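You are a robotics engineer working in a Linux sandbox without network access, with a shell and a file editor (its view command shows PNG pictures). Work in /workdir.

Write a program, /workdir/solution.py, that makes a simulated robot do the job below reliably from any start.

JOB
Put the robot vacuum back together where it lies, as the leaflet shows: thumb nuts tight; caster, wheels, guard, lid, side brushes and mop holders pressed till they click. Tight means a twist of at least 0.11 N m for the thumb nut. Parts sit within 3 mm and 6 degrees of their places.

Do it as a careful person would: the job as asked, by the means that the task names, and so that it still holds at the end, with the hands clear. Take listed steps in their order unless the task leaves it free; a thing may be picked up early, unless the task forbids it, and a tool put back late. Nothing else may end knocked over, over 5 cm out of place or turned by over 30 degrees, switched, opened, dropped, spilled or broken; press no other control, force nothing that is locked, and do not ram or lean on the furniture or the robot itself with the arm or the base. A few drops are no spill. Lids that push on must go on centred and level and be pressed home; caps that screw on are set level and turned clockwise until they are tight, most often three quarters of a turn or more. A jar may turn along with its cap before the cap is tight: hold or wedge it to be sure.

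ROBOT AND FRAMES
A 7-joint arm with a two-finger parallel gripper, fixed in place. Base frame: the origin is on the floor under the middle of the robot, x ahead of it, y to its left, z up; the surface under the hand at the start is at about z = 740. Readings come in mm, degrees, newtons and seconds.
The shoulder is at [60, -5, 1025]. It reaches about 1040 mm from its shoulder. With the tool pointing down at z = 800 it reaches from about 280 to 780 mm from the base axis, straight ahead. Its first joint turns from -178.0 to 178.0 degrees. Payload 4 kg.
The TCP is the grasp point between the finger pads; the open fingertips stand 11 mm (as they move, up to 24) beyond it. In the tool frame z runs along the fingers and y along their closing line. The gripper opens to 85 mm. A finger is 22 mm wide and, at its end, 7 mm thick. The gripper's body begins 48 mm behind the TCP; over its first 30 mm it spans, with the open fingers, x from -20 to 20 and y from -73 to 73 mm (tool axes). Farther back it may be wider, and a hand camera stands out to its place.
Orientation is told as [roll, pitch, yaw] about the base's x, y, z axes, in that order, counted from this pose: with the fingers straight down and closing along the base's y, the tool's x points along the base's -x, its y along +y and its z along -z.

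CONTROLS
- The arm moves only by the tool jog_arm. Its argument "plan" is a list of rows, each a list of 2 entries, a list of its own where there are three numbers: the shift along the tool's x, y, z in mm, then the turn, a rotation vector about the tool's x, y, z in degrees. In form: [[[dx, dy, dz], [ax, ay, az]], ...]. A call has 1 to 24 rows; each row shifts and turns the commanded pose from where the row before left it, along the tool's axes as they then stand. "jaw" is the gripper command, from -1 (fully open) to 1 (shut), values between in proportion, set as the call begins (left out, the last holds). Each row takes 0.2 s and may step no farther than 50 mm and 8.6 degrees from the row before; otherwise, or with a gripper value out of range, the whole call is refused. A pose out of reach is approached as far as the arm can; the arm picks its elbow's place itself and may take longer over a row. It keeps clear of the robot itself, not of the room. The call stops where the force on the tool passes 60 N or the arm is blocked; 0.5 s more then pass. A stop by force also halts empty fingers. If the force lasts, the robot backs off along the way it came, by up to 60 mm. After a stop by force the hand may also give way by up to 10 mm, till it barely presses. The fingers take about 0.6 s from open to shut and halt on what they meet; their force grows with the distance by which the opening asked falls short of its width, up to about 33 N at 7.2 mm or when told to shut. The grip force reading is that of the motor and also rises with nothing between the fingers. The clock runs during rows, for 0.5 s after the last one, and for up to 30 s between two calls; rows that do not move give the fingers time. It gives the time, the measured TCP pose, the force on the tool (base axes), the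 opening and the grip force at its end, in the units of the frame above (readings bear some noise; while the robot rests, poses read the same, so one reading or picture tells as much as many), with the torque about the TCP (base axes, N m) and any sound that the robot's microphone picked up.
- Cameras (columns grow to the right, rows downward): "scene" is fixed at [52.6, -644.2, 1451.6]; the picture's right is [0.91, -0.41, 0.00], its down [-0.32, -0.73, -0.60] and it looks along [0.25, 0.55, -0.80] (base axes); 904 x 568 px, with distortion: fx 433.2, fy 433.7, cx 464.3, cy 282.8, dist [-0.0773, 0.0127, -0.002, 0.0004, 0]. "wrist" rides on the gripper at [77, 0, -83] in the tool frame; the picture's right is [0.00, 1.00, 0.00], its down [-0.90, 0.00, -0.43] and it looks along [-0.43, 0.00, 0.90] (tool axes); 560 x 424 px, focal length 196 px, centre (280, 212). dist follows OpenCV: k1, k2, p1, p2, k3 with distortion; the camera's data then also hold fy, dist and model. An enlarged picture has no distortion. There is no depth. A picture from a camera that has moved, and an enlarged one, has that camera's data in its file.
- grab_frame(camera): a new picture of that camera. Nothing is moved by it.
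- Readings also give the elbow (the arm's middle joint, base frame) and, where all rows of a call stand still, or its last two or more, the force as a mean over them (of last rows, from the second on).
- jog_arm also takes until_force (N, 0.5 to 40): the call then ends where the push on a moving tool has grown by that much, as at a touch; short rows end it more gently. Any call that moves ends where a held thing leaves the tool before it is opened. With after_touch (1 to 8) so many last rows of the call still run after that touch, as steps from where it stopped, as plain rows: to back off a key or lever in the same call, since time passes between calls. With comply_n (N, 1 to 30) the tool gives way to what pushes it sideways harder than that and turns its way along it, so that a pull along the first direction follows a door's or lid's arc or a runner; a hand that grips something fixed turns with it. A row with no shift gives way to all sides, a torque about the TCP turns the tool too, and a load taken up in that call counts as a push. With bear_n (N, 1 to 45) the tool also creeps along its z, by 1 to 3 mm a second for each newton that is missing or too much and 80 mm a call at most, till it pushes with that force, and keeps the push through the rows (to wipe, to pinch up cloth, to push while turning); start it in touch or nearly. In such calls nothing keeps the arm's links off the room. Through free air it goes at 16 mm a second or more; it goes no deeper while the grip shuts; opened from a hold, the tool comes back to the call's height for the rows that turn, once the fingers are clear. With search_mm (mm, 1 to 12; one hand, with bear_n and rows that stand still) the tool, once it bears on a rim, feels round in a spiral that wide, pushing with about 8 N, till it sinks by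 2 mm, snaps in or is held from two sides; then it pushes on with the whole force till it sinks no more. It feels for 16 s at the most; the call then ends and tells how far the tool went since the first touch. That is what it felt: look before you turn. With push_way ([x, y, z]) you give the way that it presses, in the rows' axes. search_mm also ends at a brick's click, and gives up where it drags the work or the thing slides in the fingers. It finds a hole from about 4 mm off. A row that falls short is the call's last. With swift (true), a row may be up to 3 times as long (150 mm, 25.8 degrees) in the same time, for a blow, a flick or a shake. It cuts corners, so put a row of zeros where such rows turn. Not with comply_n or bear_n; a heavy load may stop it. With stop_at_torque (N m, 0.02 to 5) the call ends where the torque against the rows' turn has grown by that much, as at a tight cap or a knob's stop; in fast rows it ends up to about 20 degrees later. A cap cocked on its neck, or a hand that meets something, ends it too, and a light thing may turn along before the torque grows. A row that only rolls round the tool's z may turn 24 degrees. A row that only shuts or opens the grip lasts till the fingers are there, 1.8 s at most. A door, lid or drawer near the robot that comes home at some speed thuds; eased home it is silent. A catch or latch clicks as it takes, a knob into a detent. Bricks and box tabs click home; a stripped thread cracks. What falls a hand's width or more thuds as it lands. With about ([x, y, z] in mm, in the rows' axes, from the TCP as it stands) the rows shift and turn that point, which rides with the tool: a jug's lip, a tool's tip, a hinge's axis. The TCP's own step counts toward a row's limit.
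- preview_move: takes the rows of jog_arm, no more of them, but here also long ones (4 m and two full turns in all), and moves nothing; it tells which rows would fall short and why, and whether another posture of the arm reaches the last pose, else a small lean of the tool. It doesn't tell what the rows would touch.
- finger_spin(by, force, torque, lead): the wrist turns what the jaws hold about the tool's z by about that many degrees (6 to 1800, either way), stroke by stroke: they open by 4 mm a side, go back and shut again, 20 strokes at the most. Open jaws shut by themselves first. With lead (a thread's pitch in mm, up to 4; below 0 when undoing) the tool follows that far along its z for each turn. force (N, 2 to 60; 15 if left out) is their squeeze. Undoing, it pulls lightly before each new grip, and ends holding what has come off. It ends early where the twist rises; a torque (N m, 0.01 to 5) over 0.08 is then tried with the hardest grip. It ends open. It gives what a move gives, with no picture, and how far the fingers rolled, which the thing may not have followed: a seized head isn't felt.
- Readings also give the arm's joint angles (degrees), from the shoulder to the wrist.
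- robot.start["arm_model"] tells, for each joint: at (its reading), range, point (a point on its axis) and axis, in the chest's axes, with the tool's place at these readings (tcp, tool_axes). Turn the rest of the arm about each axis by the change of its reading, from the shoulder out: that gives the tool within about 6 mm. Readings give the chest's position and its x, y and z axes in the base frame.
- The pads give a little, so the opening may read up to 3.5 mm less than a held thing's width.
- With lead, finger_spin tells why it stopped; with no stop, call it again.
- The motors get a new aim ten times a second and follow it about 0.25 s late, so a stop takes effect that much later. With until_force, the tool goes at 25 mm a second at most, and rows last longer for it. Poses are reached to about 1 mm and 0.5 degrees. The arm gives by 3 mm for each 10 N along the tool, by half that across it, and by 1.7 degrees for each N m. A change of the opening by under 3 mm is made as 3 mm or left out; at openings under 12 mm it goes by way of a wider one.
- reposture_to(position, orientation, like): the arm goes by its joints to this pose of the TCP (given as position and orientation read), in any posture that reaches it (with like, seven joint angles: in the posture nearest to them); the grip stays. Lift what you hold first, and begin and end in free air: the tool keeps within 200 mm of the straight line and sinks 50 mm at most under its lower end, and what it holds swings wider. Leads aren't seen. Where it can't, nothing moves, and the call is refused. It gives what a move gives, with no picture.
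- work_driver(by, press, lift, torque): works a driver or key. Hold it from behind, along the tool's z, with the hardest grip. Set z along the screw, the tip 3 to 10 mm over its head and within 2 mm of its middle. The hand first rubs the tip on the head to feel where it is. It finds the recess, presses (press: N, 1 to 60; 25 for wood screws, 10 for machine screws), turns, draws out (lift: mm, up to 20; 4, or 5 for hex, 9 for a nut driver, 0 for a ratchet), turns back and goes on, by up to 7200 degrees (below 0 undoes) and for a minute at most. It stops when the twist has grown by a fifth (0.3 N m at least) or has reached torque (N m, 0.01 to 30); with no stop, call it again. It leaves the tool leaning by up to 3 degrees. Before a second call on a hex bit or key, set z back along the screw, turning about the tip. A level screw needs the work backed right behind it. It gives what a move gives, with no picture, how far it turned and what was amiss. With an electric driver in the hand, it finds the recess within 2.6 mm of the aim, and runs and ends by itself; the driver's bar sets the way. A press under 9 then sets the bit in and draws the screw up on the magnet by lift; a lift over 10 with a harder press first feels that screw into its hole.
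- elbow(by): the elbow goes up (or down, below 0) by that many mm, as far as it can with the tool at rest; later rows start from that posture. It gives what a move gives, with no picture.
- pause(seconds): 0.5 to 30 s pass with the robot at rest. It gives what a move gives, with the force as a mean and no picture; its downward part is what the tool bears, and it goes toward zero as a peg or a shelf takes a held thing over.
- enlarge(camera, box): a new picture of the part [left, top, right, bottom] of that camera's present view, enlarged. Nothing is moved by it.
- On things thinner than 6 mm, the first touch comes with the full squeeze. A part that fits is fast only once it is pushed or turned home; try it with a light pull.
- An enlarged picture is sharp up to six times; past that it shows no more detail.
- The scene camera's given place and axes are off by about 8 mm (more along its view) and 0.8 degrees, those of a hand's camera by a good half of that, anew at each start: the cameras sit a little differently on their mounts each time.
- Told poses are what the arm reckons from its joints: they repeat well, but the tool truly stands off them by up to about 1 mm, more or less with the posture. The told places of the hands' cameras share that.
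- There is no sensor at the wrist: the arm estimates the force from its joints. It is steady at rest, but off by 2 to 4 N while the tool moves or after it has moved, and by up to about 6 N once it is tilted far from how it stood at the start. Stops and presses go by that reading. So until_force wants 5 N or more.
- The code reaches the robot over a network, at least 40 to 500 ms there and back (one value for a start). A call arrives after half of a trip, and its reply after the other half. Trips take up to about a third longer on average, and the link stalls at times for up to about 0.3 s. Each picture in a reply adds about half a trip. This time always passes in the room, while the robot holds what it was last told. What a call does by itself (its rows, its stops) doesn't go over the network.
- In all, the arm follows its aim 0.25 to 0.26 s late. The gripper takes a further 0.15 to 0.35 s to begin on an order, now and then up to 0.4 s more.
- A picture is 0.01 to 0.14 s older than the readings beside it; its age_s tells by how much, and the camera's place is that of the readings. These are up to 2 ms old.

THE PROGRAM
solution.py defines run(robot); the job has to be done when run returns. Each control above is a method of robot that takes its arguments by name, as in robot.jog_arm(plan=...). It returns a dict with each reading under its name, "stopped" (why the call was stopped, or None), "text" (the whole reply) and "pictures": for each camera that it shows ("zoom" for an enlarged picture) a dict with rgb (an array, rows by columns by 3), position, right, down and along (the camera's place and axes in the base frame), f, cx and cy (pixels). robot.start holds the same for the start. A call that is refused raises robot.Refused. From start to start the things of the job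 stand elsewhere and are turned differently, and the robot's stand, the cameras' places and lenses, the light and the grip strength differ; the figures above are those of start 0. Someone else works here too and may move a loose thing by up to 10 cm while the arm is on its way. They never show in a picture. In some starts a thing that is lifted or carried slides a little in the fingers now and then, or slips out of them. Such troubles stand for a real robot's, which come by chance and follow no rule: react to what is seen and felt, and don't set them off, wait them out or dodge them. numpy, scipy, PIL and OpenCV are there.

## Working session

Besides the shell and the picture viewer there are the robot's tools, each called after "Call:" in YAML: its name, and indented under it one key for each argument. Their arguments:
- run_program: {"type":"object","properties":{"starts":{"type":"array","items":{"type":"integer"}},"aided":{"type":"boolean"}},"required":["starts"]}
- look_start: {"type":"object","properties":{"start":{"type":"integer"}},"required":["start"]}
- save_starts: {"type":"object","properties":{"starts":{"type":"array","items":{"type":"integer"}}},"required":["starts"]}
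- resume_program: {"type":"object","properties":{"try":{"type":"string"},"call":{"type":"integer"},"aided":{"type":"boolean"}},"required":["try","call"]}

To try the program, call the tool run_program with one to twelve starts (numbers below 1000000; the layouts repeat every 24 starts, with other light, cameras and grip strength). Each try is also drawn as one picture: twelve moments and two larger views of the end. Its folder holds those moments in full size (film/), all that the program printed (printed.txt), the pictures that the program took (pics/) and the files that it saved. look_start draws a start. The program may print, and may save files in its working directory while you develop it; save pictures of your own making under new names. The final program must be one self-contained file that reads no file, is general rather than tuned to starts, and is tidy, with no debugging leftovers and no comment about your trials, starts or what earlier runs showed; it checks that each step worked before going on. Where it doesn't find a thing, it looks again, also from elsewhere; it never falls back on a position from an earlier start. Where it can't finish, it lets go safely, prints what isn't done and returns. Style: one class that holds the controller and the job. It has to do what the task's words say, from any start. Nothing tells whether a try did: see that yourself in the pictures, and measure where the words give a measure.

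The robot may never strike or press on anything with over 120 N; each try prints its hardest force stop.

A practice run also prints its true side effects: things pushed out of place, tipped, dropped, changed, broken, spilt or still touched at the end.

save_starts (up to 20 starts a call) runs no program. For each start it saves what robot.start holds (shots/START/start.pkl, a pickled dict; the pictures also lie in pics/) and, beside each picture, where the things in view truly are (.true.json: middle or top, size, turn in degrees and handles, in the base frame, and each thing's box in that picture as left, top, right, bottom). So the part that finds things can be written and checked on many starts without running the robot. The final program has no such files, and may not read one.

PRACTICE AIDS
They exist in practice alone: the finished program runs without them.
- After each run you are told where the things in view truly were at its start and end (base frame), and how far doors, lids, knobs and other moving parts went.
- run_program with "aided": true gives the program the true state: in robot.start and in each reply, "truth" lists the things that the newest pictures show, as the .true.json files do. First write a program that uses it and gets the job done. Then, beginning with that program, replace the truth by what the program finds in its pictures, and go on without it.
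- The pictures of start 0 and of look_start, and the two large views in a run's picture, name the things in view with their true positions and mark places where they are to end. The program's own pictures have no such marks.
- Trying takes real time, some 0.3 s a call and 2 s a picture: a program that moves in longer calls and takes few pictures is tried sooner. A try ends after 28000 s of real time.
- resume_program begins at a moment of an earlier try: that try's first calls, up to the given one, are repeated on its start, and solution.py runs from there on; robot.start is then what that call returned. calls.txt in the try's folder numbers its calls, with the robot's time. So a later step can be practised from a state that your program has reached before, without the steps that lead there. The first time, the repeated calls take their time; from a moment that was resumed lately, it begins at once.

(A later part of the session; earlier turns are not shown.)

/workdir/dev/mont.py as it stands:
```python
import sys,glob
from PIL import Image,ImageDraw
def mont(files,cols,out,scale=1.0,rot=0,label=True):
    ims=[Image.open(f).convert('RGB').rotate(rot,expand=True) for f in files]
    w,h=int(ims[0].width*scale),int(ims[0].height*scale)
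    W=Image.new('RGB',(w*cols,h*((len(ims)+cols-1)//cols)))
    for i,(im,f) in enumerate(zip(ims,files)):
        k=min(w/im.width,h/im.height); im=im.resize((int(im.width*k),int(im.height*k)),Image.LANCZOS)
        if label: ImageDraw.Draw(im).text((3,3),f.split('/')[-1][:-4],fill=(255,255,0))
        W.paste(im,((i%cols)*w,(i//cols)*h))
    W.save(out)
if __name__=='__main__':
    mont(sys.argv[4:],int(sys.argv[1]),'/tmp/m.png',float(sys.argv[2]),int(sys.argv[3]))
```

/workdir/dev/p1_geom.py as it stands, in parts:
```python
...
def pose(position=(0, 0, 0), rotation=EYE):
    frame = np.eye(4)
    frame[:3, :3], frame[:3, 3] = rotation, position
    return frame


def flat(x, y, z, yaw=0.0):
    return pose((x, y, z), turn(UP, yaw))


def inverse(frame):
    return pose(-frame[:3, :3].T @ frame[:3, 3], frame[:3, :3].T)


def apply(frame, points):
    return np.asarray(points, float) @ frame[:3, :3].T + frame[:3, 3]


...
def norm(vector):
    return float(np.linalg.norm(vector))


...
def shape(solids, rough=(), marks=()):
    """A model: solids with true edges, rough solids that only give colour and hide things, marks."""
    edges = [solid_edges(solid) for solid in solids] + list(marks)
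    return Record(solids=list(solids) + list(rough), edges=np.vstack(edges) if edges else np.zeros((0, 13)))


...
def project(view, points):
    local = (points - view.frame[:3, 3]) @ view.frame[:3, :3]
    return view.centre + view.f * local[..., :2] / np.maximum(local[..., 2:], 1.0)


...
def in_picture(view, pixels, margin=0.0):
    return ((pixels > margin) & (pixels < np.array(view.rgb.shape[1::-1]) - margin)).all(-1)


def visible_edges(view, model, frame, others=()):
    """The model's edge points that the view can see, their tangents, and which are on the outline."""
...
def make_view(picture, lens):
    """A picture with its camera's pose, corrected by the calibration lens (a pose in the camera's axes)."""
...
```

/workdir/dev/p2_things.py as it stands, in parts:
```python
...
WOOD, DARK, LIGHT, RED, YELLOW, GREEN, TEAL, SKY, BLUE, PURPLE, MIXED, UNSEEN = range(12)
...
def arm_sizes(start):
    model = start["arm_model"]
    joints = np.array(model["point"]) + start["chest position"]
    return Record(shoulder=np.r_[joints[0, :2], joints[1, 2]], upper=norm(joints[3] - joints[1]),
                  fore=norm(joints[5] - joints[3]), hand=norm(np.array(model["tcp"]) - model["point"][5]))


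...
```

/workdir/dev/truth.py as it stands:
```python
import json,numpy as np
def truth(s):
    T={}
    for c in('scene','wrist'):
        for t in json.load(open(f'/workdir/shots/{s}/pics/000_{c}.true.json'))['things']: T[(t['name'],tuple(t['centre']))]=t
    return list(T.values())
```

```bash
cd /workdir; ls runs/009_start21/pics | head -60; python3 dev/mont.py 5 0.6 0 $(ls runs/009_start21/pics/*.png | tail -22); cat runs/009_start21/printed.txt | head
```

```text
000_scene.json
000_scene.png
000_wrist.json
000_wrist.png
003_wrist.json
003_wrist.png
005_zoom.json
005_zoom.png
008_zoom.json
008_zoom.png
012_zoom.json
012_zoom.png
015_zoom.json
015_zoom.png
017_zoom.json
017_zoom.png
020_zoom.json
020_zoom.png
022_zoom.json
022_zoom.png
025_zoom.json
025_zoom.png
027_zoom.json
027_zoom.png
029_zoom.json
029_zoom.png
032_zoom.json
032_zoom.png
034_zoom.json
034_zoom.png
037_zoom.json
037_zoom.png
039_zoom.json
039_zoom.png
042_zoom.json
042_zoom.png
044_zoom.json
044_zoom.png
047_zoom.json
047_zoom.png
049_zoom.json
049_zoom.png
052_zoom.json
052_zoom.png
054_zoom.json
054_zoom.png
057_zoom.json
057_zoom.png
```

View /tmp/m.png

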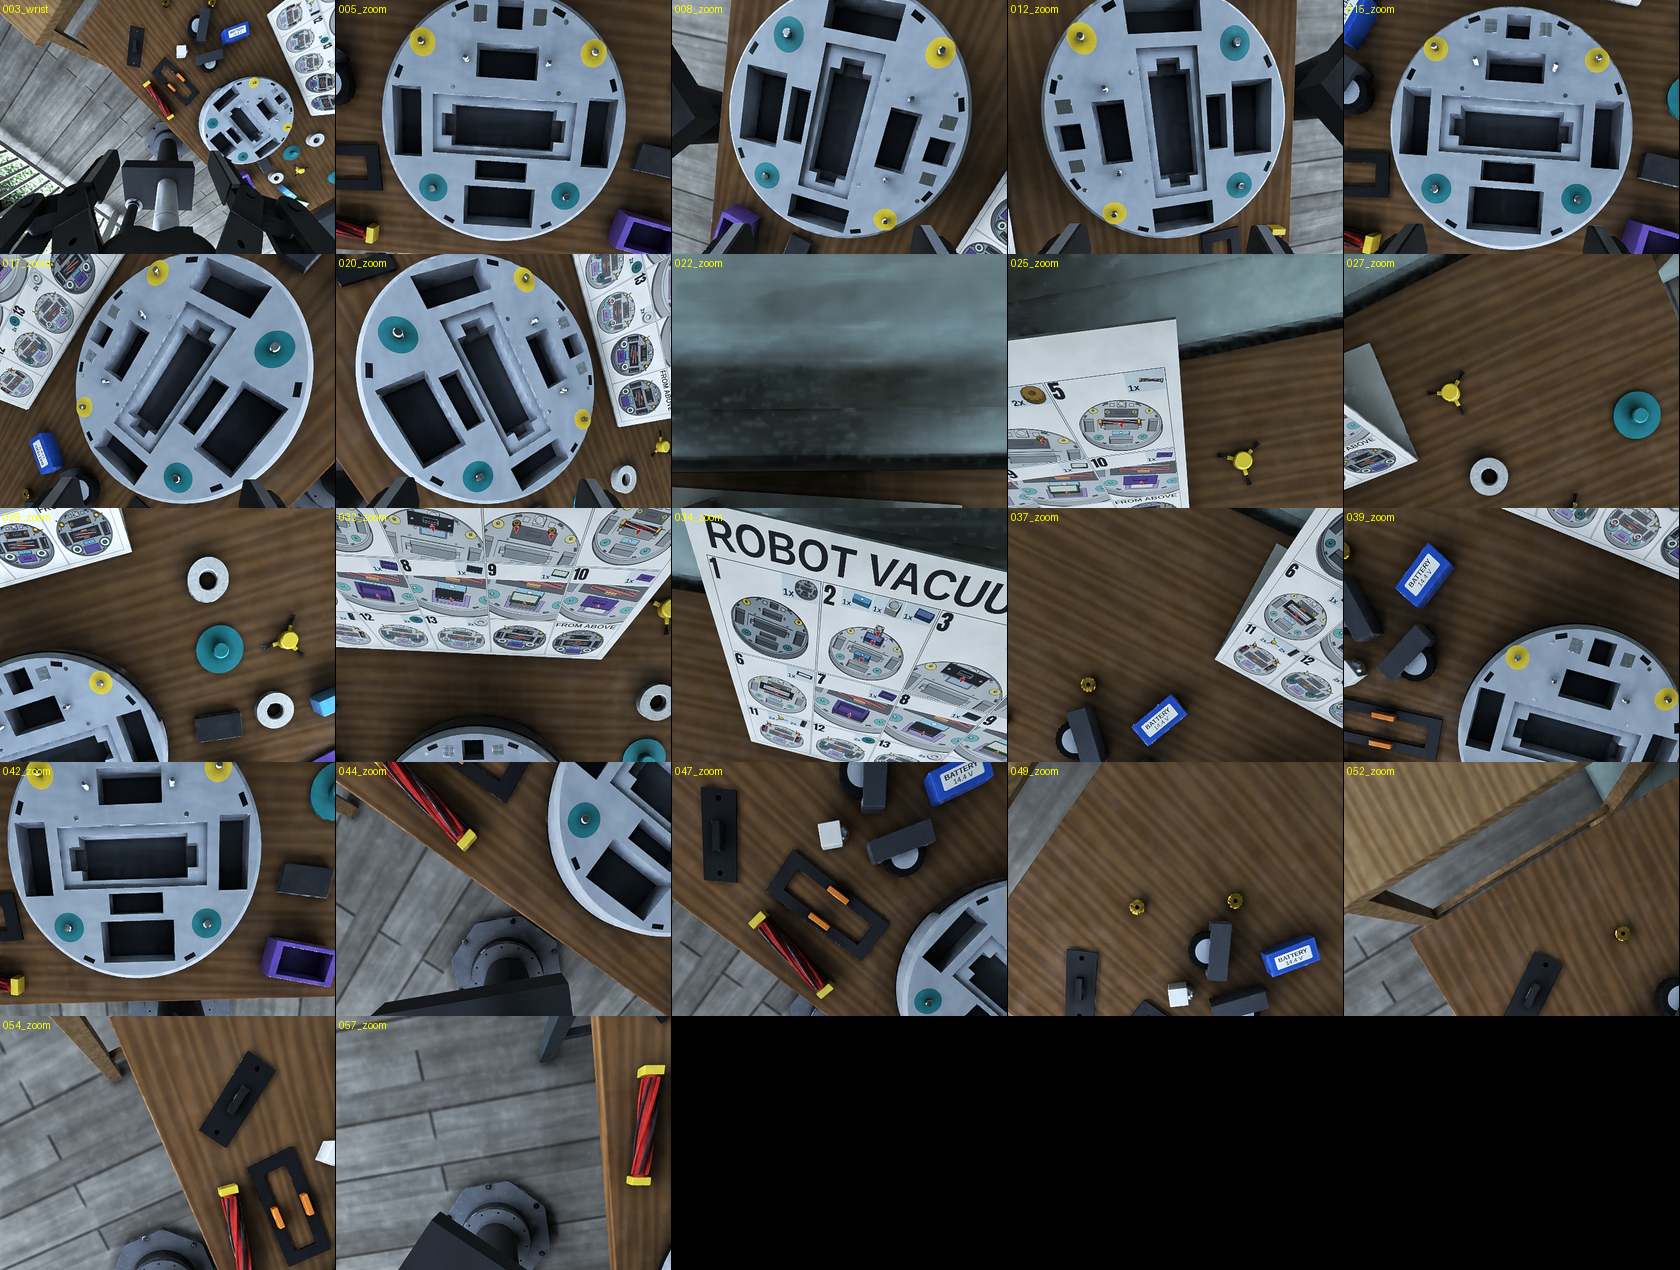

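View /workdir/start0/pics/000_scene.png

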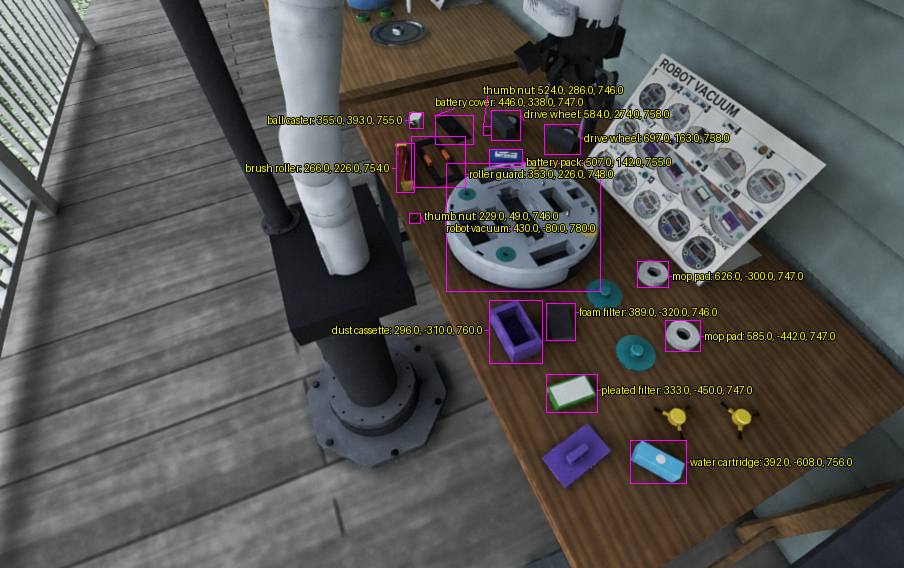

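```bash
cd /workdir; cat > /tmp/a.py <<'E'
import sys,pickle; sys.path.insert(0,'dev')
from p2_things import *
from truth import truth
for s in list(range(27))+[30]:
    st=pickle.load(open(f'shots/{s}/start.pkl','rb')); T=truth(s)
    V=[t for t in T if 'vacuum' in t['name']][0]
    a=arm_sizes(st); c=np.array(V['centre']); yaw=[v for k,v in V.items() if 'turn' in k or 'yaw' in k]
    print(s,c,yaw,a.shoulder.round(),np.round(st['position']),np.round(st['pictures']['scene']['position']))
print(V)
E
python3 /tmp/a.py; python3 dev/mont.py 6 0.33 0 $(for s in $(seq 0 23); do echo shots/$s/pics/000_scene.png; done)
```

```text
0 [430. -80. 780.] [-90.0] [  60.    0. 1025.] [ 427. -168. 1086.] [  53. -644. 1452.]
1 [580.  20. 780.] [-90.0] [  60.    0. 1025.] [ 444.  196. 1034.] [  57. -499. 1452.]
2 [470. -28. 780.] [-93.0] [  60.    0. 1025.] [ 259. -404. 1038.] [  56.  644. 1295.]
3 [406. -36. 780.] [-90.0] [  60.   -0. 1025.] [ 471. -272. 1013.] [ 226. -499. 1451.]
4 [567. 210. 780.] [-89.0] [  60.    0. 1025.] [ 382.  255. 1084.] [  58. -647. 1453.]
5 [467. -77. 780.] [-90.0] [  60.   -0. 1025.] [ 396. -235. 1110.] [  57. -496. 1293.]
6 [588. -74. 780.] [-178.0] [  60.   -0. 1025.] [ 231. -382. 1049.] [ 399. -497. 1451.]
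7 [487. 215. 780.] [-89.0] [  60.    0. 1025.] [ 475. -118. 1039.] [ 224.  497. 1450.]
8 [505. -71. 780.] [-89.0] [  60.    0. 1025.] [ 455. -297. 1057.] [ 223. -496. 1291.]
9 [518. 175. 780.] [-89.0] [  60.    0. 1025.] [ 457.  -51. 1051.] [  57.  498. 1293.]
10 [ 477. -176.  780.] [-89.0] [  60.    0. 1025.] [ 459.   29. 1083.] [ 399. -645. 1451.]
11 [421. -37. 780.] [-89.0] [  60.    0. 1025.] [ 546.    9. 1014.] [  50.  495. 1451.]
12 [430. -30. 780.] [-90.0] [  60.   -0. 1025.] [ 470. -273. 1006.] [ 226. -499. 1451.]
13 [561. -84. 780.] [-91.0] [  60.   -0. 1025.] [ 460.   12. 1020.] [ 227. -648. 1452.]
14 [396. -60. 780.] [-91.0] [  60.   -0. 1025.] [ 456.  -64. 1077.] [ 398.  495. 1451.]
15 [530. -30. 780.] [-90.0] [  60.   -0. 1025.] [ 456.   52. 1060.] [  55.  494. 1453.]
16 [524.  18. 780.] [-93.0] [  60.   -0. 1025.] [ 446.  113. 1052.] [ 225. -646. 1452.]
17 [514. -75. 780.] [-90.0] [  60.    0. 1025.] [ 410. -196. 1090.] [ 224.  644. 1452.]
18 [ 405. -125.  780.] [-90.0] [  60.    0. 1025.] [ 406. -249. 1096.] [  54. -497. 1451.]
19 [530.  20. 780.] [-90.0] [  60.    0. 1025.] [ 479.  -54. 1027.] [  56. -646. 1452.]
20 [467. -87. 780.] [-93.0] [  60.    0. 1025.] [ 464. -146. 1041.] [  55. -647. 1451.]
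21 [ 389. -290.  780.] [-135.0] [  60.    0. 1025.] [  26. -375. 1109.] [ 397. -499. 1450.]
22 [430.  20. 780.] [-90.0] [  60.    0. 1025.] [ 344. -289. 1022.] [ 222.  496. 1291.]
23 [478. -84. 780.] [-91.0] [  60.    0. 1025.] [ 482.  -78. 1052.] [ 402. -498. 1290.]
24 [430. -80. 780.] [-90.0] [  60.    0. 1025.] [ 448.  104. 1110.] [  52. -494. 1451.]
25 [580.  20. 780.] [-90.0] [  60.    0. 1025.] [ 524. -143. 1010.] [  54. -494. 1453.]
26 [470. -28. 780.] [-93.0] [  60.    0. 1025.] [ 466.  176. 1061.] [  54. -644. 1453.]
30 [588. -74. 780.] [-178.0] [  60.    0. 1025.] [ 249. -387. 1017.] [  51.  493. 1453.]
{'name': 'robot vacuum', 'centre': [588.0, -74.0, 780.0], 'size': [330.0, 330.0, 80.0], 'yaw': -178.0, 'tilt': 0, 'foot_top_z': [740.0, 820.0], 'box': [335, 247, 491, 357]}
```

View /tmp/m.png

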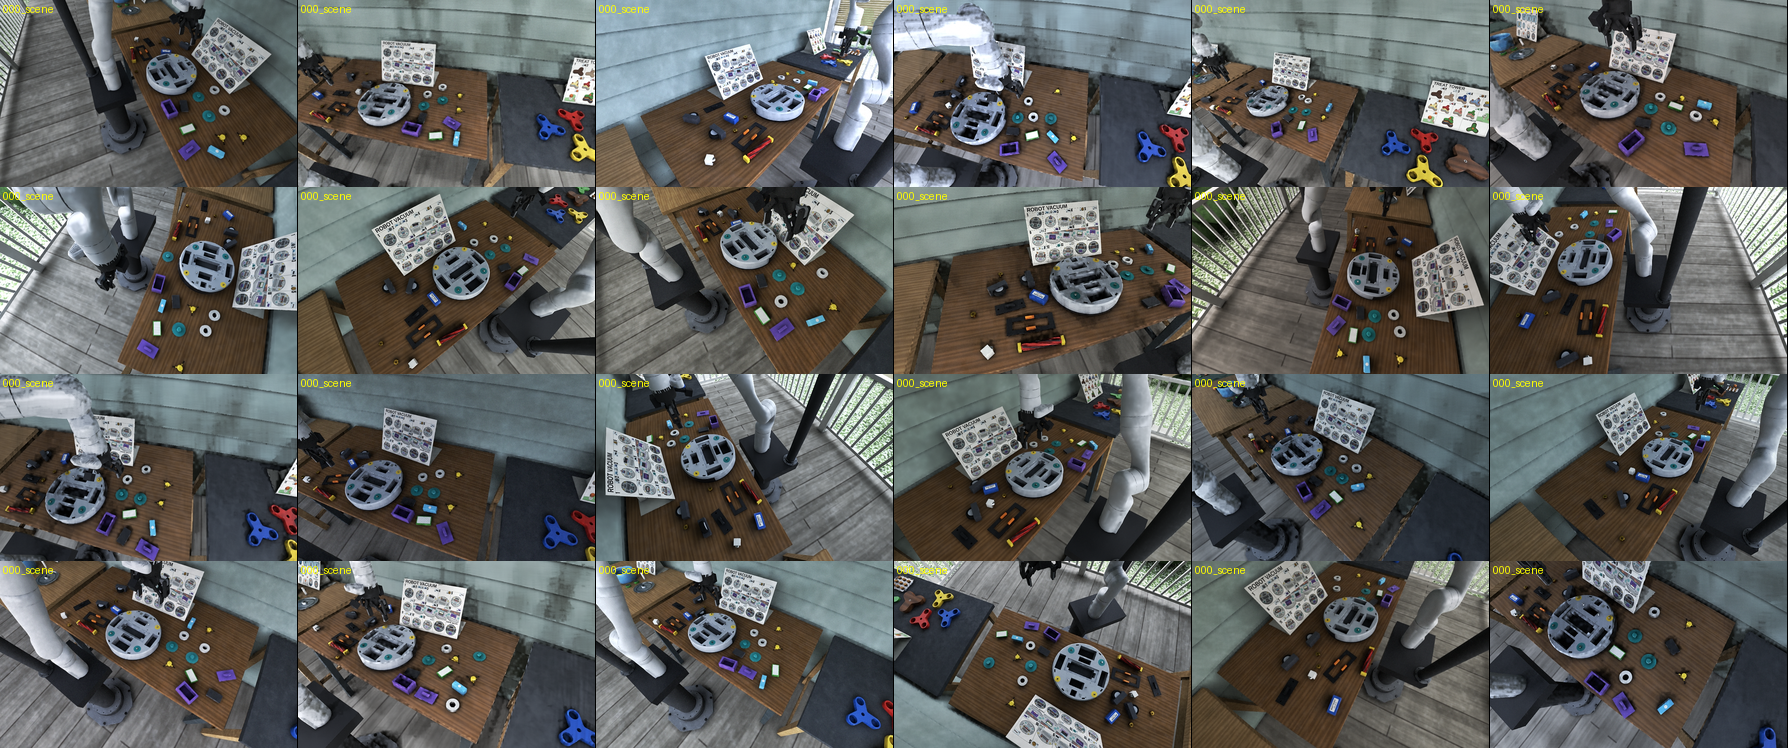

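```bash
cd /workdir; cat > dev/p3_sight.py <<'E'
from p2_things import *  #DEV


# ---------------------------------------------------------------- colours and the top view

HUES = ((10, RED), (42, WOOD), (75, YELLOW), (160, GREEN), (194, TEAL), (212, SKY), (243, BLUE), (310, PURPLE), (361, RED))


def colours(view, balance):
    """Each pixel's colour class; balance holds the gains that make grey things grey."""
    rgb = cv2.GaussianBlur(view.smooth, (0, 0), 0.6) * balance.astype(np.float32)
    hue, saturation, value = cv2.split(cv2.cvtColor(rgb, cv2.COLOR_RGB2HSV))
    limits, names = np.array(HUES).T
    classes = names[np.searchsorted(limits, hue)]
    grey = saturation * value < 0.24 * value + 4
    classes[grey] = np.where(value > 105, LIGHT, DARK)[grey]
    return classes.astype(np.uint8)
E
cat > dev/vis.py <<'E'
import sys,pickle,glob; sys.path.insert(0,'/workdir/dev')
from p2_things import *
from PIL import Image
PAL=np.array([(150,100,50),(30,30,30),(230,230,230),(255,0,0),(255,255,0),(0,200,0),(0,150,150),(100,200,255),(0,0,255),(160,0,255),(255,128,128),(90,90,90)],np.uint8)
def grid(ims,cols,out='/tmp/m.png',scale=1):
    ims=[cv2.resize(np.ascontiguousarray(i),None,fx=scale,fy=scale,interpolation=cv2.INTER_AREA if scale<1 else cv2.INTER_NEAREST) for i in ims]
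    h=max(i.shape[0] for i in ims); w=max(i.shape[1] for i in ims)
    W=np.zeros((h*((len(ims)+cols-1)//cols),w*cols,3),np.uint8)
    for k,i in enumerate(ims): W[k//cols*h:k//cols*h+i.shape[0],k%cols*w:k%cols*w+i.shape[1]]=i
    Image.fromarray(W).save(out)
def data(s): return pickle.load(open(f'/workdir/runs/009_start{s}/data.pkl','rb'))
def overlay(view,things,scale=1,others=()):
    im=cv2.resize(view.rgb,None,fx=scale,fy=scale,interpolation=cv2.INTER_CUBIC)
    for m,f in things:
        if not len(m.edges): continue
        p,_,rim=visible_edges(view,m,f,others)
        for q,r in zip(project(view,p)*scale-.5,rim): cv2.circle(im,(int(round(q[0]*16)),int(round(q[1]*16))),12,(255,0,255) if r else (0,255,0),-1,cv2.LINE_AA,4)
    return im
E
cat > /tmp/a.py <<'E'
import sys; sys.path.insert(0,'/workdir/dev')
from vis import *
from p3_sight import *
ims=[]
for s in (1,4,6,7,17,21):
    D=data(s)
    V=[t for t in D['truth'] if 'vacuum' in t['name']][0]; F=flat(*V['centre'][:2],806.2,V['yaw']+90)
    for p,_ in D['cal'][:2]:
        v=make_view(p,np.eye(4)); uv=project(v,apply(F,[(x,y,0) for x in(-55,55) for y in (-75,75,-100,100)])).astype(int)
        c=np.median(v.smooth[uv[:,1],uv[:,0]],0); print(s,c.round(),(c/c[1]).round(3))
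    bal=c.mean()/c*np.array([.95,1,1.07])
    for k in (1,4,10,13):
        v=make_view(D['tiles'][min(k,len(D['tiles'])-1)][0],np.eye(4)); ims+=[v.rgb,PAL[colours(v,bal)]]
grid(ims,8,scale=.42)
E
python3 /tmp/a.py
```

```text
1 [151. 161. 174.] [0.942 1.    1.081]
1 [141. 149. 160.] [0.948 1.    1.079]
4 [118. 126. 139.] [0.934 1.    1.098]
4 [125. 133. 146.] [0.935 1.    1.093]
6 [130. 150. 174.] [0.869 1.    1.158]
6 [137. 158. 183.] [0.867 1.    1.16 ]
7 [128. 148. 169.] [0.863 1.    1.138]
7 [126. 146. 166.] [0.862 1.    1.139]
17 [104. 117. 132.] [0.891 1.    1.135]
17 [114. 128. 146.] [0.886 1.    1.137]
21 [139. 161. 186.] [0.864 1.    1.155]
21 [145. 168. 193.] [0.867 1.    1.151]
```

View /tmp/m.png

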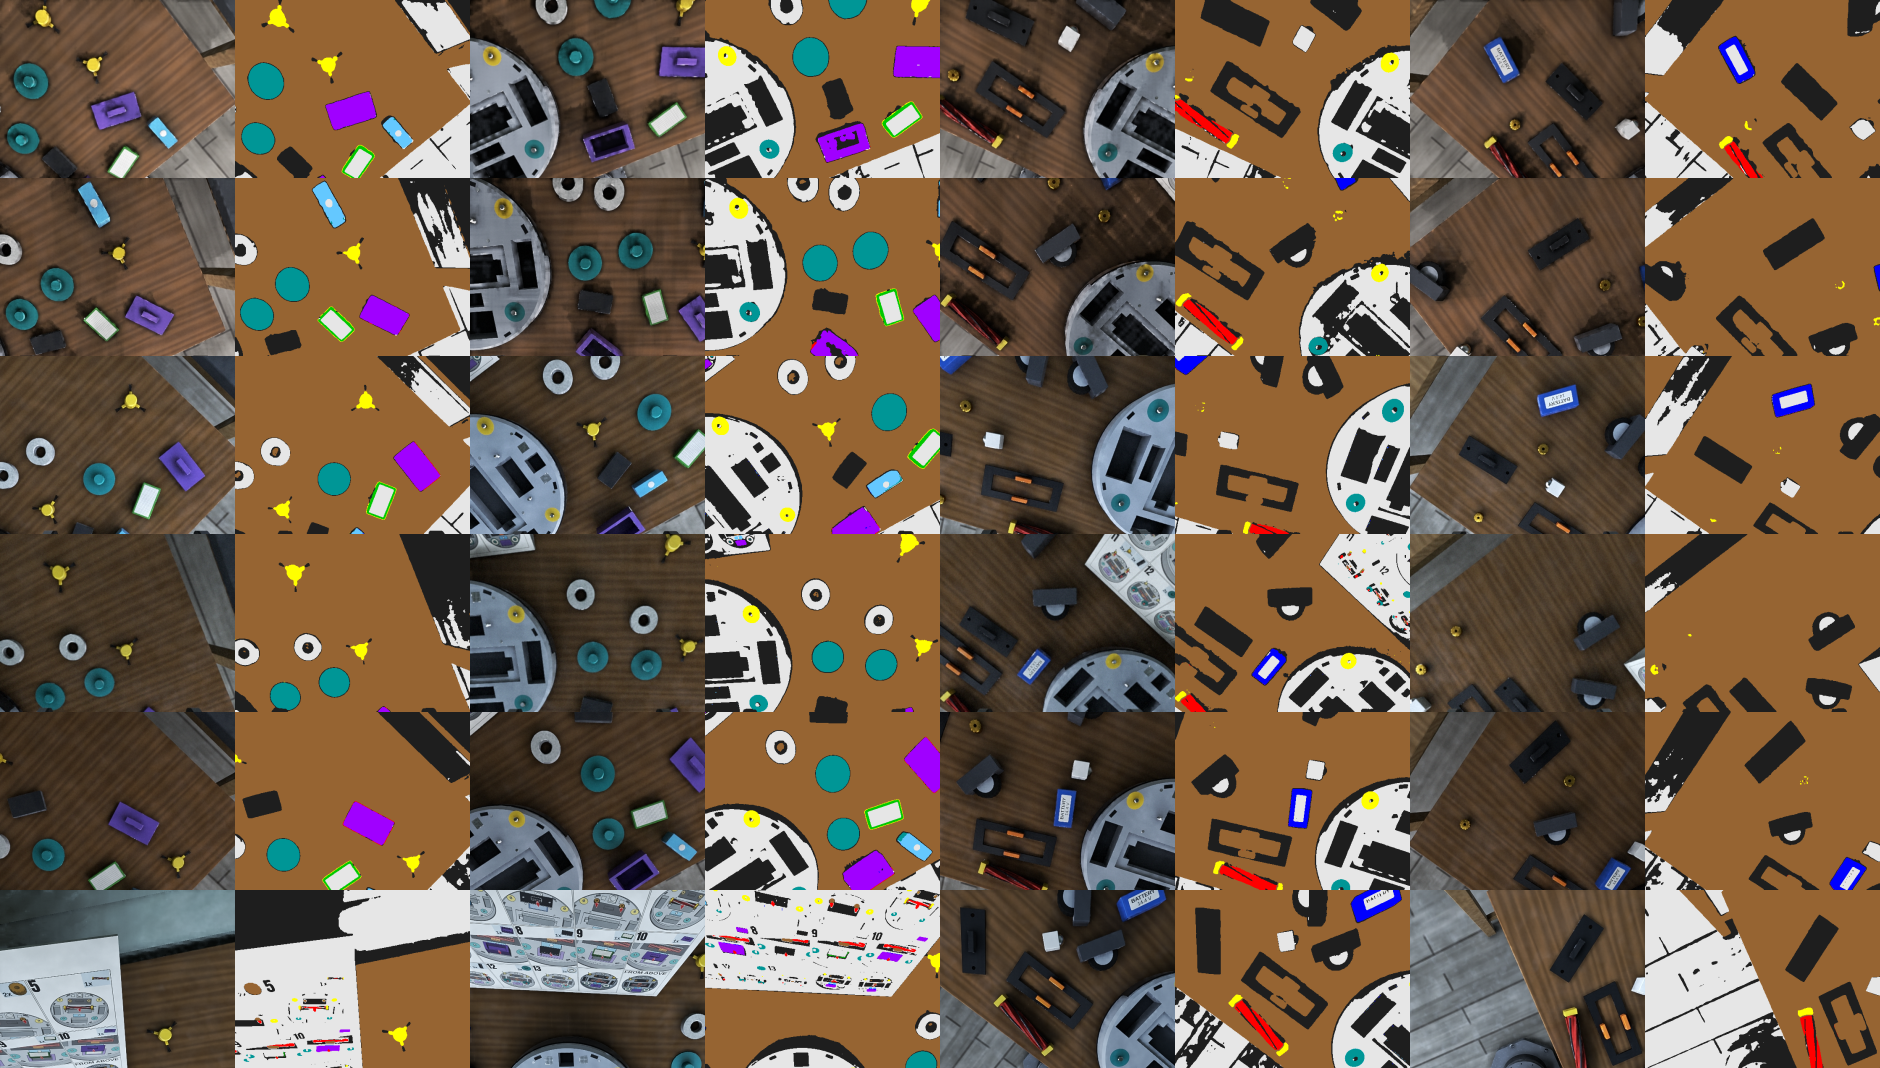

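```bash
cd /workdir; cat > /tmp/a.py <<'E'
import sys; sys.path.insert(0,'/workdir/dev')
from vis import *
from p3_sight import *
from truth import truth
ims=[]
for s in (1,4,6,7,17,21):
    D=data(s)
    V=[t for t in D['truth'] if 'vacuum' in t['name']][0]; F=flat(*V['centre'][:2],806.2,V['yaw']+90)
    v=make_view(D['cal'][0][0],np.eye(4)); uv=project(v,apply(F,[(x,y,0) for x in(-55,55) for y in (-75,75,-100,100)])).astype(int)
    c=np.median(v.smooth[uv[:,1],uv[:,0]],0); bal=c.mean()/c*np.array([.95,1,1.07])
    n=0
    for t in truth(s):
        if 'nut' not in t['name']: continue
        best=None
        for p,_ in D['tiles']:
            v=make_view(p,np.eye(4)); uv=project(v,np.array(t['centre'])+(0,0,3.)); d=norm(uv-(280,212))
            if in_picture(v,uv,32) and (best is None or d<best[0]): best=(d,v,uv)
        if best is None: continue
        d,v,uv=best; u,w=uv.astype(int); crop=v.smooth[w-30:w+30,u-30:u+30]*bal.astype(np.float32)
        hsv=cv2.cvtColor(crop,cv2.COLOR_RGB2HSV); yy,xx=np.mgrid[-30:30,-30:30]; r=np.hypot(xx,yy)
        q=lambda m:[np.percentile(hsv[m][:,k],(5,50,95)).round(2).tolist() for k in range(3)]
        print(s,'nut',q(r<9),'wood',q(r>22))
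        g=(crop[...,1]-crop[...,2])/(crop[...,1]+crop[...,2]+6); g=cv2.GaussianBlur(g,(0,0),1.2)
        print('   g',np.percentile(g[r<9],(5,25,50,95)).round(2),np.percentile(g[r>22],(5,50,95)).round(2))
        ims+=[np.clip(crop*1.6,0,255).astype(np.uint8),np.dstack([np.clip(g*500,0,255).astype(np.uint8)]*3)]
grid(ims,8,scale=3)
E
python3 /tmp/a.py
```

```text
1 nut [[31.46, 42.19, 45.12], [0.61, 0.76, 0.94], [47.93, 95.66, 193.99]] wood [[25.6, 27.21, 28.57], [0.43, 0.45, 0.48], [47.68, 74.22, 93.36]]
   g [0.41 0.46 0.49 0.64] [0.13 0.15 0.17]
1 nut [[31.58, 39.62, 45.97], [0.65, 0.74, 0.9], [35.28, 139.29, 213.88]] wood [[25.04, 26.01, 27.83], [0.41, 0.45, 0.48], [39.81, 84.26, 104.21]]
   g [0.4  0.45 0.47 0.52] [0.12 0.14 0.16]
4 nut [[31.58, 41.21, 42.76], [0.7, 0.77, 0.92], [15.02, 71.03, 96.49]] wood [[25.02, 26.88, 29.19], [0.44, 0.47, 0.51], [41.65, 58.36, 83.2]]
   g [0.39 0.45 0.48 0.54] [0.14 0.15 0.18]
4 nut [[27.83, 39.43, 42.32], [0.66, 0.78, 0.95], [35.69, 98.97, 181.39]] wood [[24.76, 26.21, 27.91], [0.44, 0.45, 0.48], [63.19, 85.57, 101.13]]
   g [0.4  0.46 0.49 0.58] [0.14 0.15 0.16]
6 nut [[30.7, 41.06, 43.32], [0.52, 0.75, 0.9], [12.33, 83.64, 203.89]] wood [[25.95, 27.57, 29.4], [0.48, 0.54, 0.57], [67.35, 99.43, 116.45]]
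   g [0.24 0.38 0.46 0.52] [0.17 0.2  0.22]
6 nut [[33.97, 40.3, 42.06], [0.65, 0.74, 0.89], [17.5, 104.9, 183.93]] wood [[26.14, 27.95, 29.89], [0.5, 0.53, 0.57], [63.42, 87.26, 107.55]]
   g [0.37 0.41 0.45 0.5 ] [0.17 0.2  0.22]
7 nut [[33.17, 41.4, 43.03], [0.72, 0.76, 0.92], [26.06, 83.24, 112.66]] wood [[25.48, 27.64, 29.68], [0.49, 0.53, 0.56], [57.73, 79.94, 96.29]]
   g [0.45 0.47 0.48 0.53] [0.17 0.2  0.21]
7 nut [[32.26, 39.23, 44.18], [0.65, 0.75, 0.91], [32.88, 120.11, 218.76]] wood [[24.56, 26.78, 29.16], [0.46, 0.5, 0.53], [56.59, 85.79, 104.82]]
   g [0.4  0.45 0.47 0.52] [0.15 0.17 0.19]
17 nut [[27.44, 37.58, 40.2], [0.56, 0.75, 0.9], [19.27, 75.96, 126.77]] wood [[25.1, 27.1, 28.78], [0.49, 0.53, 0.57], [52.94, 72.69, 88.0]]
   g [0.23 0.39 0.44 0.52] [0.16 0.19 0.22]
17 nut [[28.49, 40.32, 42.68], [0.61, 0.75, 0.85], [32.19, 60.43, 84.49]] wood [[25.87, 27.86, 30.04], [0.52, 0.55, 0.59], [46.96, 62.36, 74.09]]
   g [0.25 0.36 0.45 0.51] [0.18 0.2  0.23]
21 nut [[29.52, 42.85, 44.29], [0.7, 0.76, 0.91], [10.24, 79.85, 107.04]] wood [[27.46, 29.24, 30.84], [0.49, 0.52, 0.54], [38.59, 67.4, 84.15]]
   g [0.36 0.44 0.48 0.51] [0.17 0.19 0.21]
21 nut [[32.12, 40.3, 41.89], [0.67, 0.75, 0.91], [14.26, 105.52, 177.67]] wood [[26.9, 27.9, 29.14], [0.47, 0.52, 0.55], [71.96, 92.37, 110.63]]
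   g [0.39 0.44 0.46 0.5 ] [0.16 0.2  0.21]
```

View /tmp/m.png

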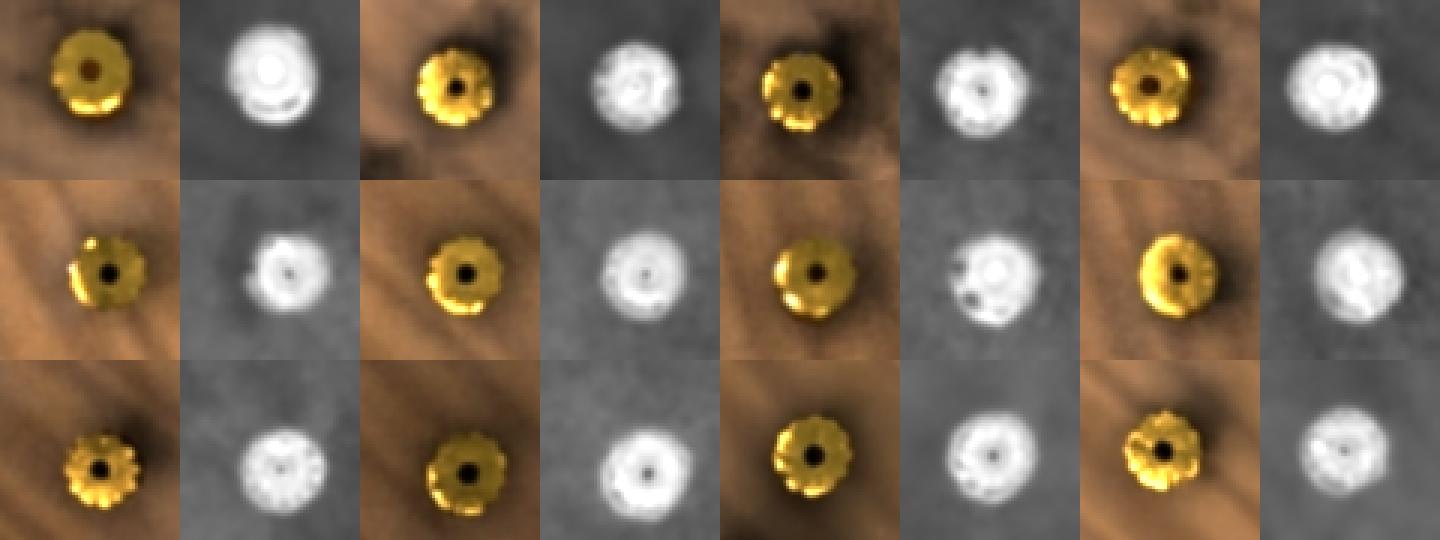

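```bash
cd /workdir; cat > /tmp/a.py <<'E'
import sys,pickle; sys.path.insert(0,'dev')
from p2_things import *
from truth import truth
seen=set()
for s in list(range(27))+[30]:
    st=pickle.load(open(f'shots/{s}/start.pkl','rb')); p=st['pictures']['wrist']
    T=pose(st['position'],Rotation.from_euler('xyz',st['orientation'],degrees=True).as_matrix()@np.diag([-1.,1,-1]))
    m=inverse(T)@make_view(p,np.eye(4)).told
    print(s,p['rgb'].shape,round(p['f'],1),p['cx'],p['cy'],p.get('dist'),m[:3,3].round(),m[:3,2].round(2),sorted((t['name'][:9],t['tilt']) for t in truth(s) if t['tilt']>3))
print(arm_sizes(st), st.keys())
E
python3 /tmp/a.py; cat dev/fitvac.py | head -60
```

```text
0 (424, 560, 3) 195.8 280.0 212.0 None [ 77.   1. -83.] [-0.43 -0.    0.9 ] [('ball cast', 90), ('drive whe', 90), ('drive whe', 90)]
1 (424, 560, 3) 195.8 280.0 212.0 None [ 77.  -0. -83.] [-0.43 -0.    0.9 ] [('ball cast', 90), ('drive whe', 90), ('drive whe', 90)]
2 (424, 560, 3) 195.8 280.0 212.0 None [ 77.  -0. -83.] [-0.43  0.    0.9 ] [('ball cast', 90), ('drive whe', 90), ('drive whe', 90)]
3 (424, 560, 3) 195.8 280.0 212.0 None [ 76.   0. -83.] [-0.43  0.    0.9 ] [('ball cast', 90), ('drive whe', 90), ('drive whe', 90)]
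4 (424, 560, 3) 195.8 280.0 212.0 None [ 76.  -1. -83.] [-0.43  0.    0.9 ] [('ball cast', 90), ('drive whe', 90), ('drive whe', 90)]
5 (424, 560, 3) 195.8 280.0 212.0 None [ 76.  -1. -83.] [-0.43 -0.    0.9 ] [('ball cast', 90), ('drive whe', 90), ('drive whe', 90)]
6 (424, 560, 3) 195.8 280.0 212.0 None [ 76.   1. -83.] [-0.43 -0.    0.9 ] [('ball cast', 90), ('drive whe', 90), ('drive whe', 90)]
7 (424, 560, 3) 195.8 280.0 212.0 None [ 76.  -0. -83.] [-0.43  0.    0.9 ] [('ball cast', 90), ('drive whe', 90), ('drive whe', 90)]
8 (424, 560, 3) 195.8 280.0 212.0 None [ 78.   0. -83.] [-0.43 -0.    0.9 ] [('ball cast', 90), ('drive whe', 90), ('drive whe', 90)]
9 (424, 560, 3) 195.8 280.0 212.0 None [ 76.   1. -83.] [-0.43  0.    0.9 ] [('ball cast', 90), ('drive whe', 90), ('drive whe', 90)]
10 (424, 560, 3) 195.8 280.0 212.0 None [ 77.  -1. -83.] [-0.43  0.    0.9 ] [('drive whe', 90), ('drive whe', 90)]
11 (424, 560, 3) 195.8 280.0 212.0 None [ 77.  -0. -83.] [-0.43  0.    0.9 ] [('ball cast', 90), ('drive whe', 90), ('drive whe', 90)]
12 (424, 560, 3) 195.8 280.0 212.0 None [ 77.  -1. -83.] [-0.43  0.    0.9 ] [('ball cast', 90), ('drive whe', 90), ('drive whe', 90)]
13 (424, 560, 3) 195.8 280.0 212.0 None [ 77.  -0. -83.] [-0.43 -0.    0.9 ] [('ball cast', 90), ('drive whe', 90), ('drive whe', 90)]
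14 (424, 560, 3) 195.8 280.0 212.0 None [ 77.  -1. -83.] [-0.43  0.    0.9 ] [('ball cast', 90), ('drive whe', 90)]
15 (424, 560, 3) 195.8 280.0 212.0 None [ 76.   0. -83.] [-0.43 -0.    0.9 ] [('ball cast', 90), ('drive whe', 90), ('drive whe', 90)]
16 (424, 560, 3) 195.8 280.0 212.0 None [ 77.   1. -83.] [-0.43 -0.    0.9 ] [('ball cast', 90), ('drive whe', 90), ('drive whe', 90)]
17 (424, 560, 3) 195.8 280.0 212.0 None [ 78.   0. -83.] [-0.43 -0.    0.9 ] [('ball cast', 90), ('drive whe', 90), ('drive whe', 90)]
18 (424, 560, 3) 195.8 280.0 212.0 None [ 76.   1. -83.] [-0.43 -0.    0.9 ] [('ball cast', 90), ('drive whe', 90), ('drive whe', 90)]
19 (424, 560, 3) 195.8 280.0 212.0 None [ 76.  -1. -83.] [-0.43  0.    0.9 ] [('ball cast', 90), ('drive whe', 90), ('drive whe', 90)]
20 (424, 560, 3) 195.8 280.0 212.0 None [ 77.  -0. -83.] [-0.43 -0.    0.9 ] [('ball cast', 90), ('drive whe', 90), ('drive whe', 90)]
21 (424, 560, 3) 195.8 280.0 212.0 None [ 77.   1. -83.] [-0.43 -0.    0.9 ] [('ball cast', 90), ('drive whe', 90), ('drive whe', 90)]
22 (424, 560, 3) 195.8 280.0 212.0 None [ 77.   1. -83.] [-0.43  0.    0.9 ] [('ball cast', 90), ('drive whe', 90), ('drive whe', 90)]
23 (424, 560, 3) 195.8 280.0 212.0 None [ 77.   1. -83.] [-0.43 -0.    0.9 ] [('ball cast', 90), ('drive whe', 90), ('drive whe', 90)]
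24 (424, 560, 3) 195.8 280.0 212.0 None [ 77.  -1. -83.] [-0.43  0.    0.9 ] [('ball cast', 90), ('drive whe', 90), ('drive whe', 90)]
25 (424, 560, 3) 195.8 280.0 212.0 None [ 78.  -0. -83.] [-0.43  0.    0.9 ] [('ball cast', 90), ('drive whe', 90), ('drive whe', 90)]
26 (424, 560, 3) 195.8 280.0 212.0 None [ 77.   1. -83.] [-0.43 -0.    0.9 ] [('ball cast', 90), ('drive whe', 90), ('drive whe', 90)]
30 (424, 560, 3) 195.8 280.0 212.0 None [ 77.  -1. -83.] [-0.43 -0.    0.9 ] [('ball cast', 90), ('drive whe', 90), ('drive whe', 90)]
namespace(shoulder=array([6.0000e+01, 1.0000e-01, 1.0248e+03]), upper=420.7784333827009, fore=314.5023688305066, hand=309.50012924068386) dict_keys(['stopped', 'text', 'time', 'position', 'orientation', 'ft_force', 'moment', 'grip_width', 'finger_force', 'joint angles', 'elbow', 'chest position', 'chest axes', 'pictures', 'arm_model'])
import sys,pickle,numpy; numpy.set_printoptions(suppress=True,linewidth=150); sys.path.insert(0,'/workdir/dev')
import p1_geom as G
from p1_geom import *
G.spread=lambda L:(np.arange(14)+.5)/14*2-1
D=pickle.load(open('dev/survey0.pkl','rb'))['vac']+pickle.load(open('dev/survey1.pkl','rb'))['vac']
x0=np.load('/tmp/x0.npy')
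par=dict(cu=135,cl=31.2,cw=31.2,bu=82,bl=39.3,bw=78.5,gl=76.5,gw=191.6,gu=0,wl=90.5,ww=38,wv=130,wu=0,tu=-60,tl=27.2,tw=72.5,du=-112,dl=58,dw=101,yu=98,yv=108.5,yd=32,mu=-89,mv=95,md=40.5,qu=134,qv=37,ql=18,qw=16,
 rl=54.8,rw=141.5,rd=3.9,el=29,ew=168,k1u=140.5,k1v=60,k2u=62,k2v=140,k3u=-135,k3v=72,kl=6.3,kw=16,k1a=23,k2a=66,k3a=152)
names=list(par)
def marks(p):
    p=Record(**p); m=[paint((p.cl,p.cw),0,(p.cu,0)),paint((p.bl,p.bw),0,(p.bu,0)),paint((p.gl,p.gw),0,(p.gu,0)),paint((p.tl,p.tw),0,(p.tu,0)),paint((p.dl,p.dw),0,(p.du,0))]
    a=paint((p.rl,p.rw),-p.rd); m.append(a[np.r_[0:28,28:31,39:45,53:56]])
    a=paint((p.el,p.ew),-p.rd); m.append(a[28:])
    for s in(1,-1):
        m+=[paint((p.wl,p.ww),0,(p.wu,s*p.wv)),paint(p.yd,0.3,(p.yu,s*p.yv)),paint(p.md,0.3,(p.mu,s*p.mv)),paint((p.ql,p.qw),0.3,(p.qu,s*p.qv))]
        m+=[paint((p.kl,p.kw),0.3,(u,s*v),s*a) for u,v,a in((p.k1u,p.k1v,p.k1a),(p.k2u,p.k2v,p.k2a),(p.k3u,p.k3v,p.k3a))]
    return np.vstack(m)
views=[make_view(e[0],np.eye(4)) for e in D]
n=len(names); NV=len(views)//5
x=np.r_[[par[k] for k in names],x0[:3],np.degrees(x0[3:6]),430,-79.5,805.8,0,0,np.zeros(6*NV)]
def setup(x):
    lens=nudged(np.eye(4),x[n:n+6]); F=flat(*x[n+6:n+10])
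    for i,v in enumerate(views):
        v.frame=nudged(v.told@lens,x[n+11+6*(i//5):][:6]); v.f=D[i][0]['f']*(1+x[n+10]/100)
    return moved_edges(F,marks(dict(zip(names,x[:n]))))
x[n:n+6]=[-2.3,1,-8,-.16,.2,.05]
for reach in (4,3,2,1.2,0.8,0.6):
    E=setup(x); M=[]
    for v in views:
        k=np.where(in_picture(v,project(v,E[:,:3]),8))[0]; M.append((k,match_edges(v,E[k,:3],E[k,3:6],reach)))
    def f(x):
        E=setup(x)
        return np.r_[np.concatenate([edge_misses(v,m,E[k,:3])*m.weight for v,(k,m) in zip(views,M)]),x[n+11:]*np.tile([.3,.3,.3,3,3,3],NV)*.5]
    r0=f(x); J=np.array([f(x+d)-r0 for d in np.eye(len(x))*1e-3]).T/1e-3; dx=np.zeros(len(x))
    for it in range(6):
        w=1/(1+((r0+J@dx)/(reach/4))**2)**2*.1; w[-6*NV:]=1
        dx=-np.linalg.solve(J.T*w@J+1e-5*np.eye(len(x)),J.T*w@r0)
    x=x+dx; print(reach,np.median(np.abs(f(x))))
print({k:round(float(v),2) for k,v in zip(names,x)}); print(np.round(x[n:n+11],3)); print(np.round(x[n+11:].reshape(-1,12),2))
np.save('dev/lens0.npy',x[n:n+11])

E=setup(x); import collections; r=collections.defaultdict(list)
for v,(k,m) in zip(views,M):
    e=edge_misses(v,m,E[k,:3])
    for a,b,w in zip(k,e,m.weight):
        if w>.5: r[a//14].append(b)
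print([(int(a),round(float(np.median(b)),2)) for a,b in sorted(r.items()) if abs(np.median(b))>.1])
```

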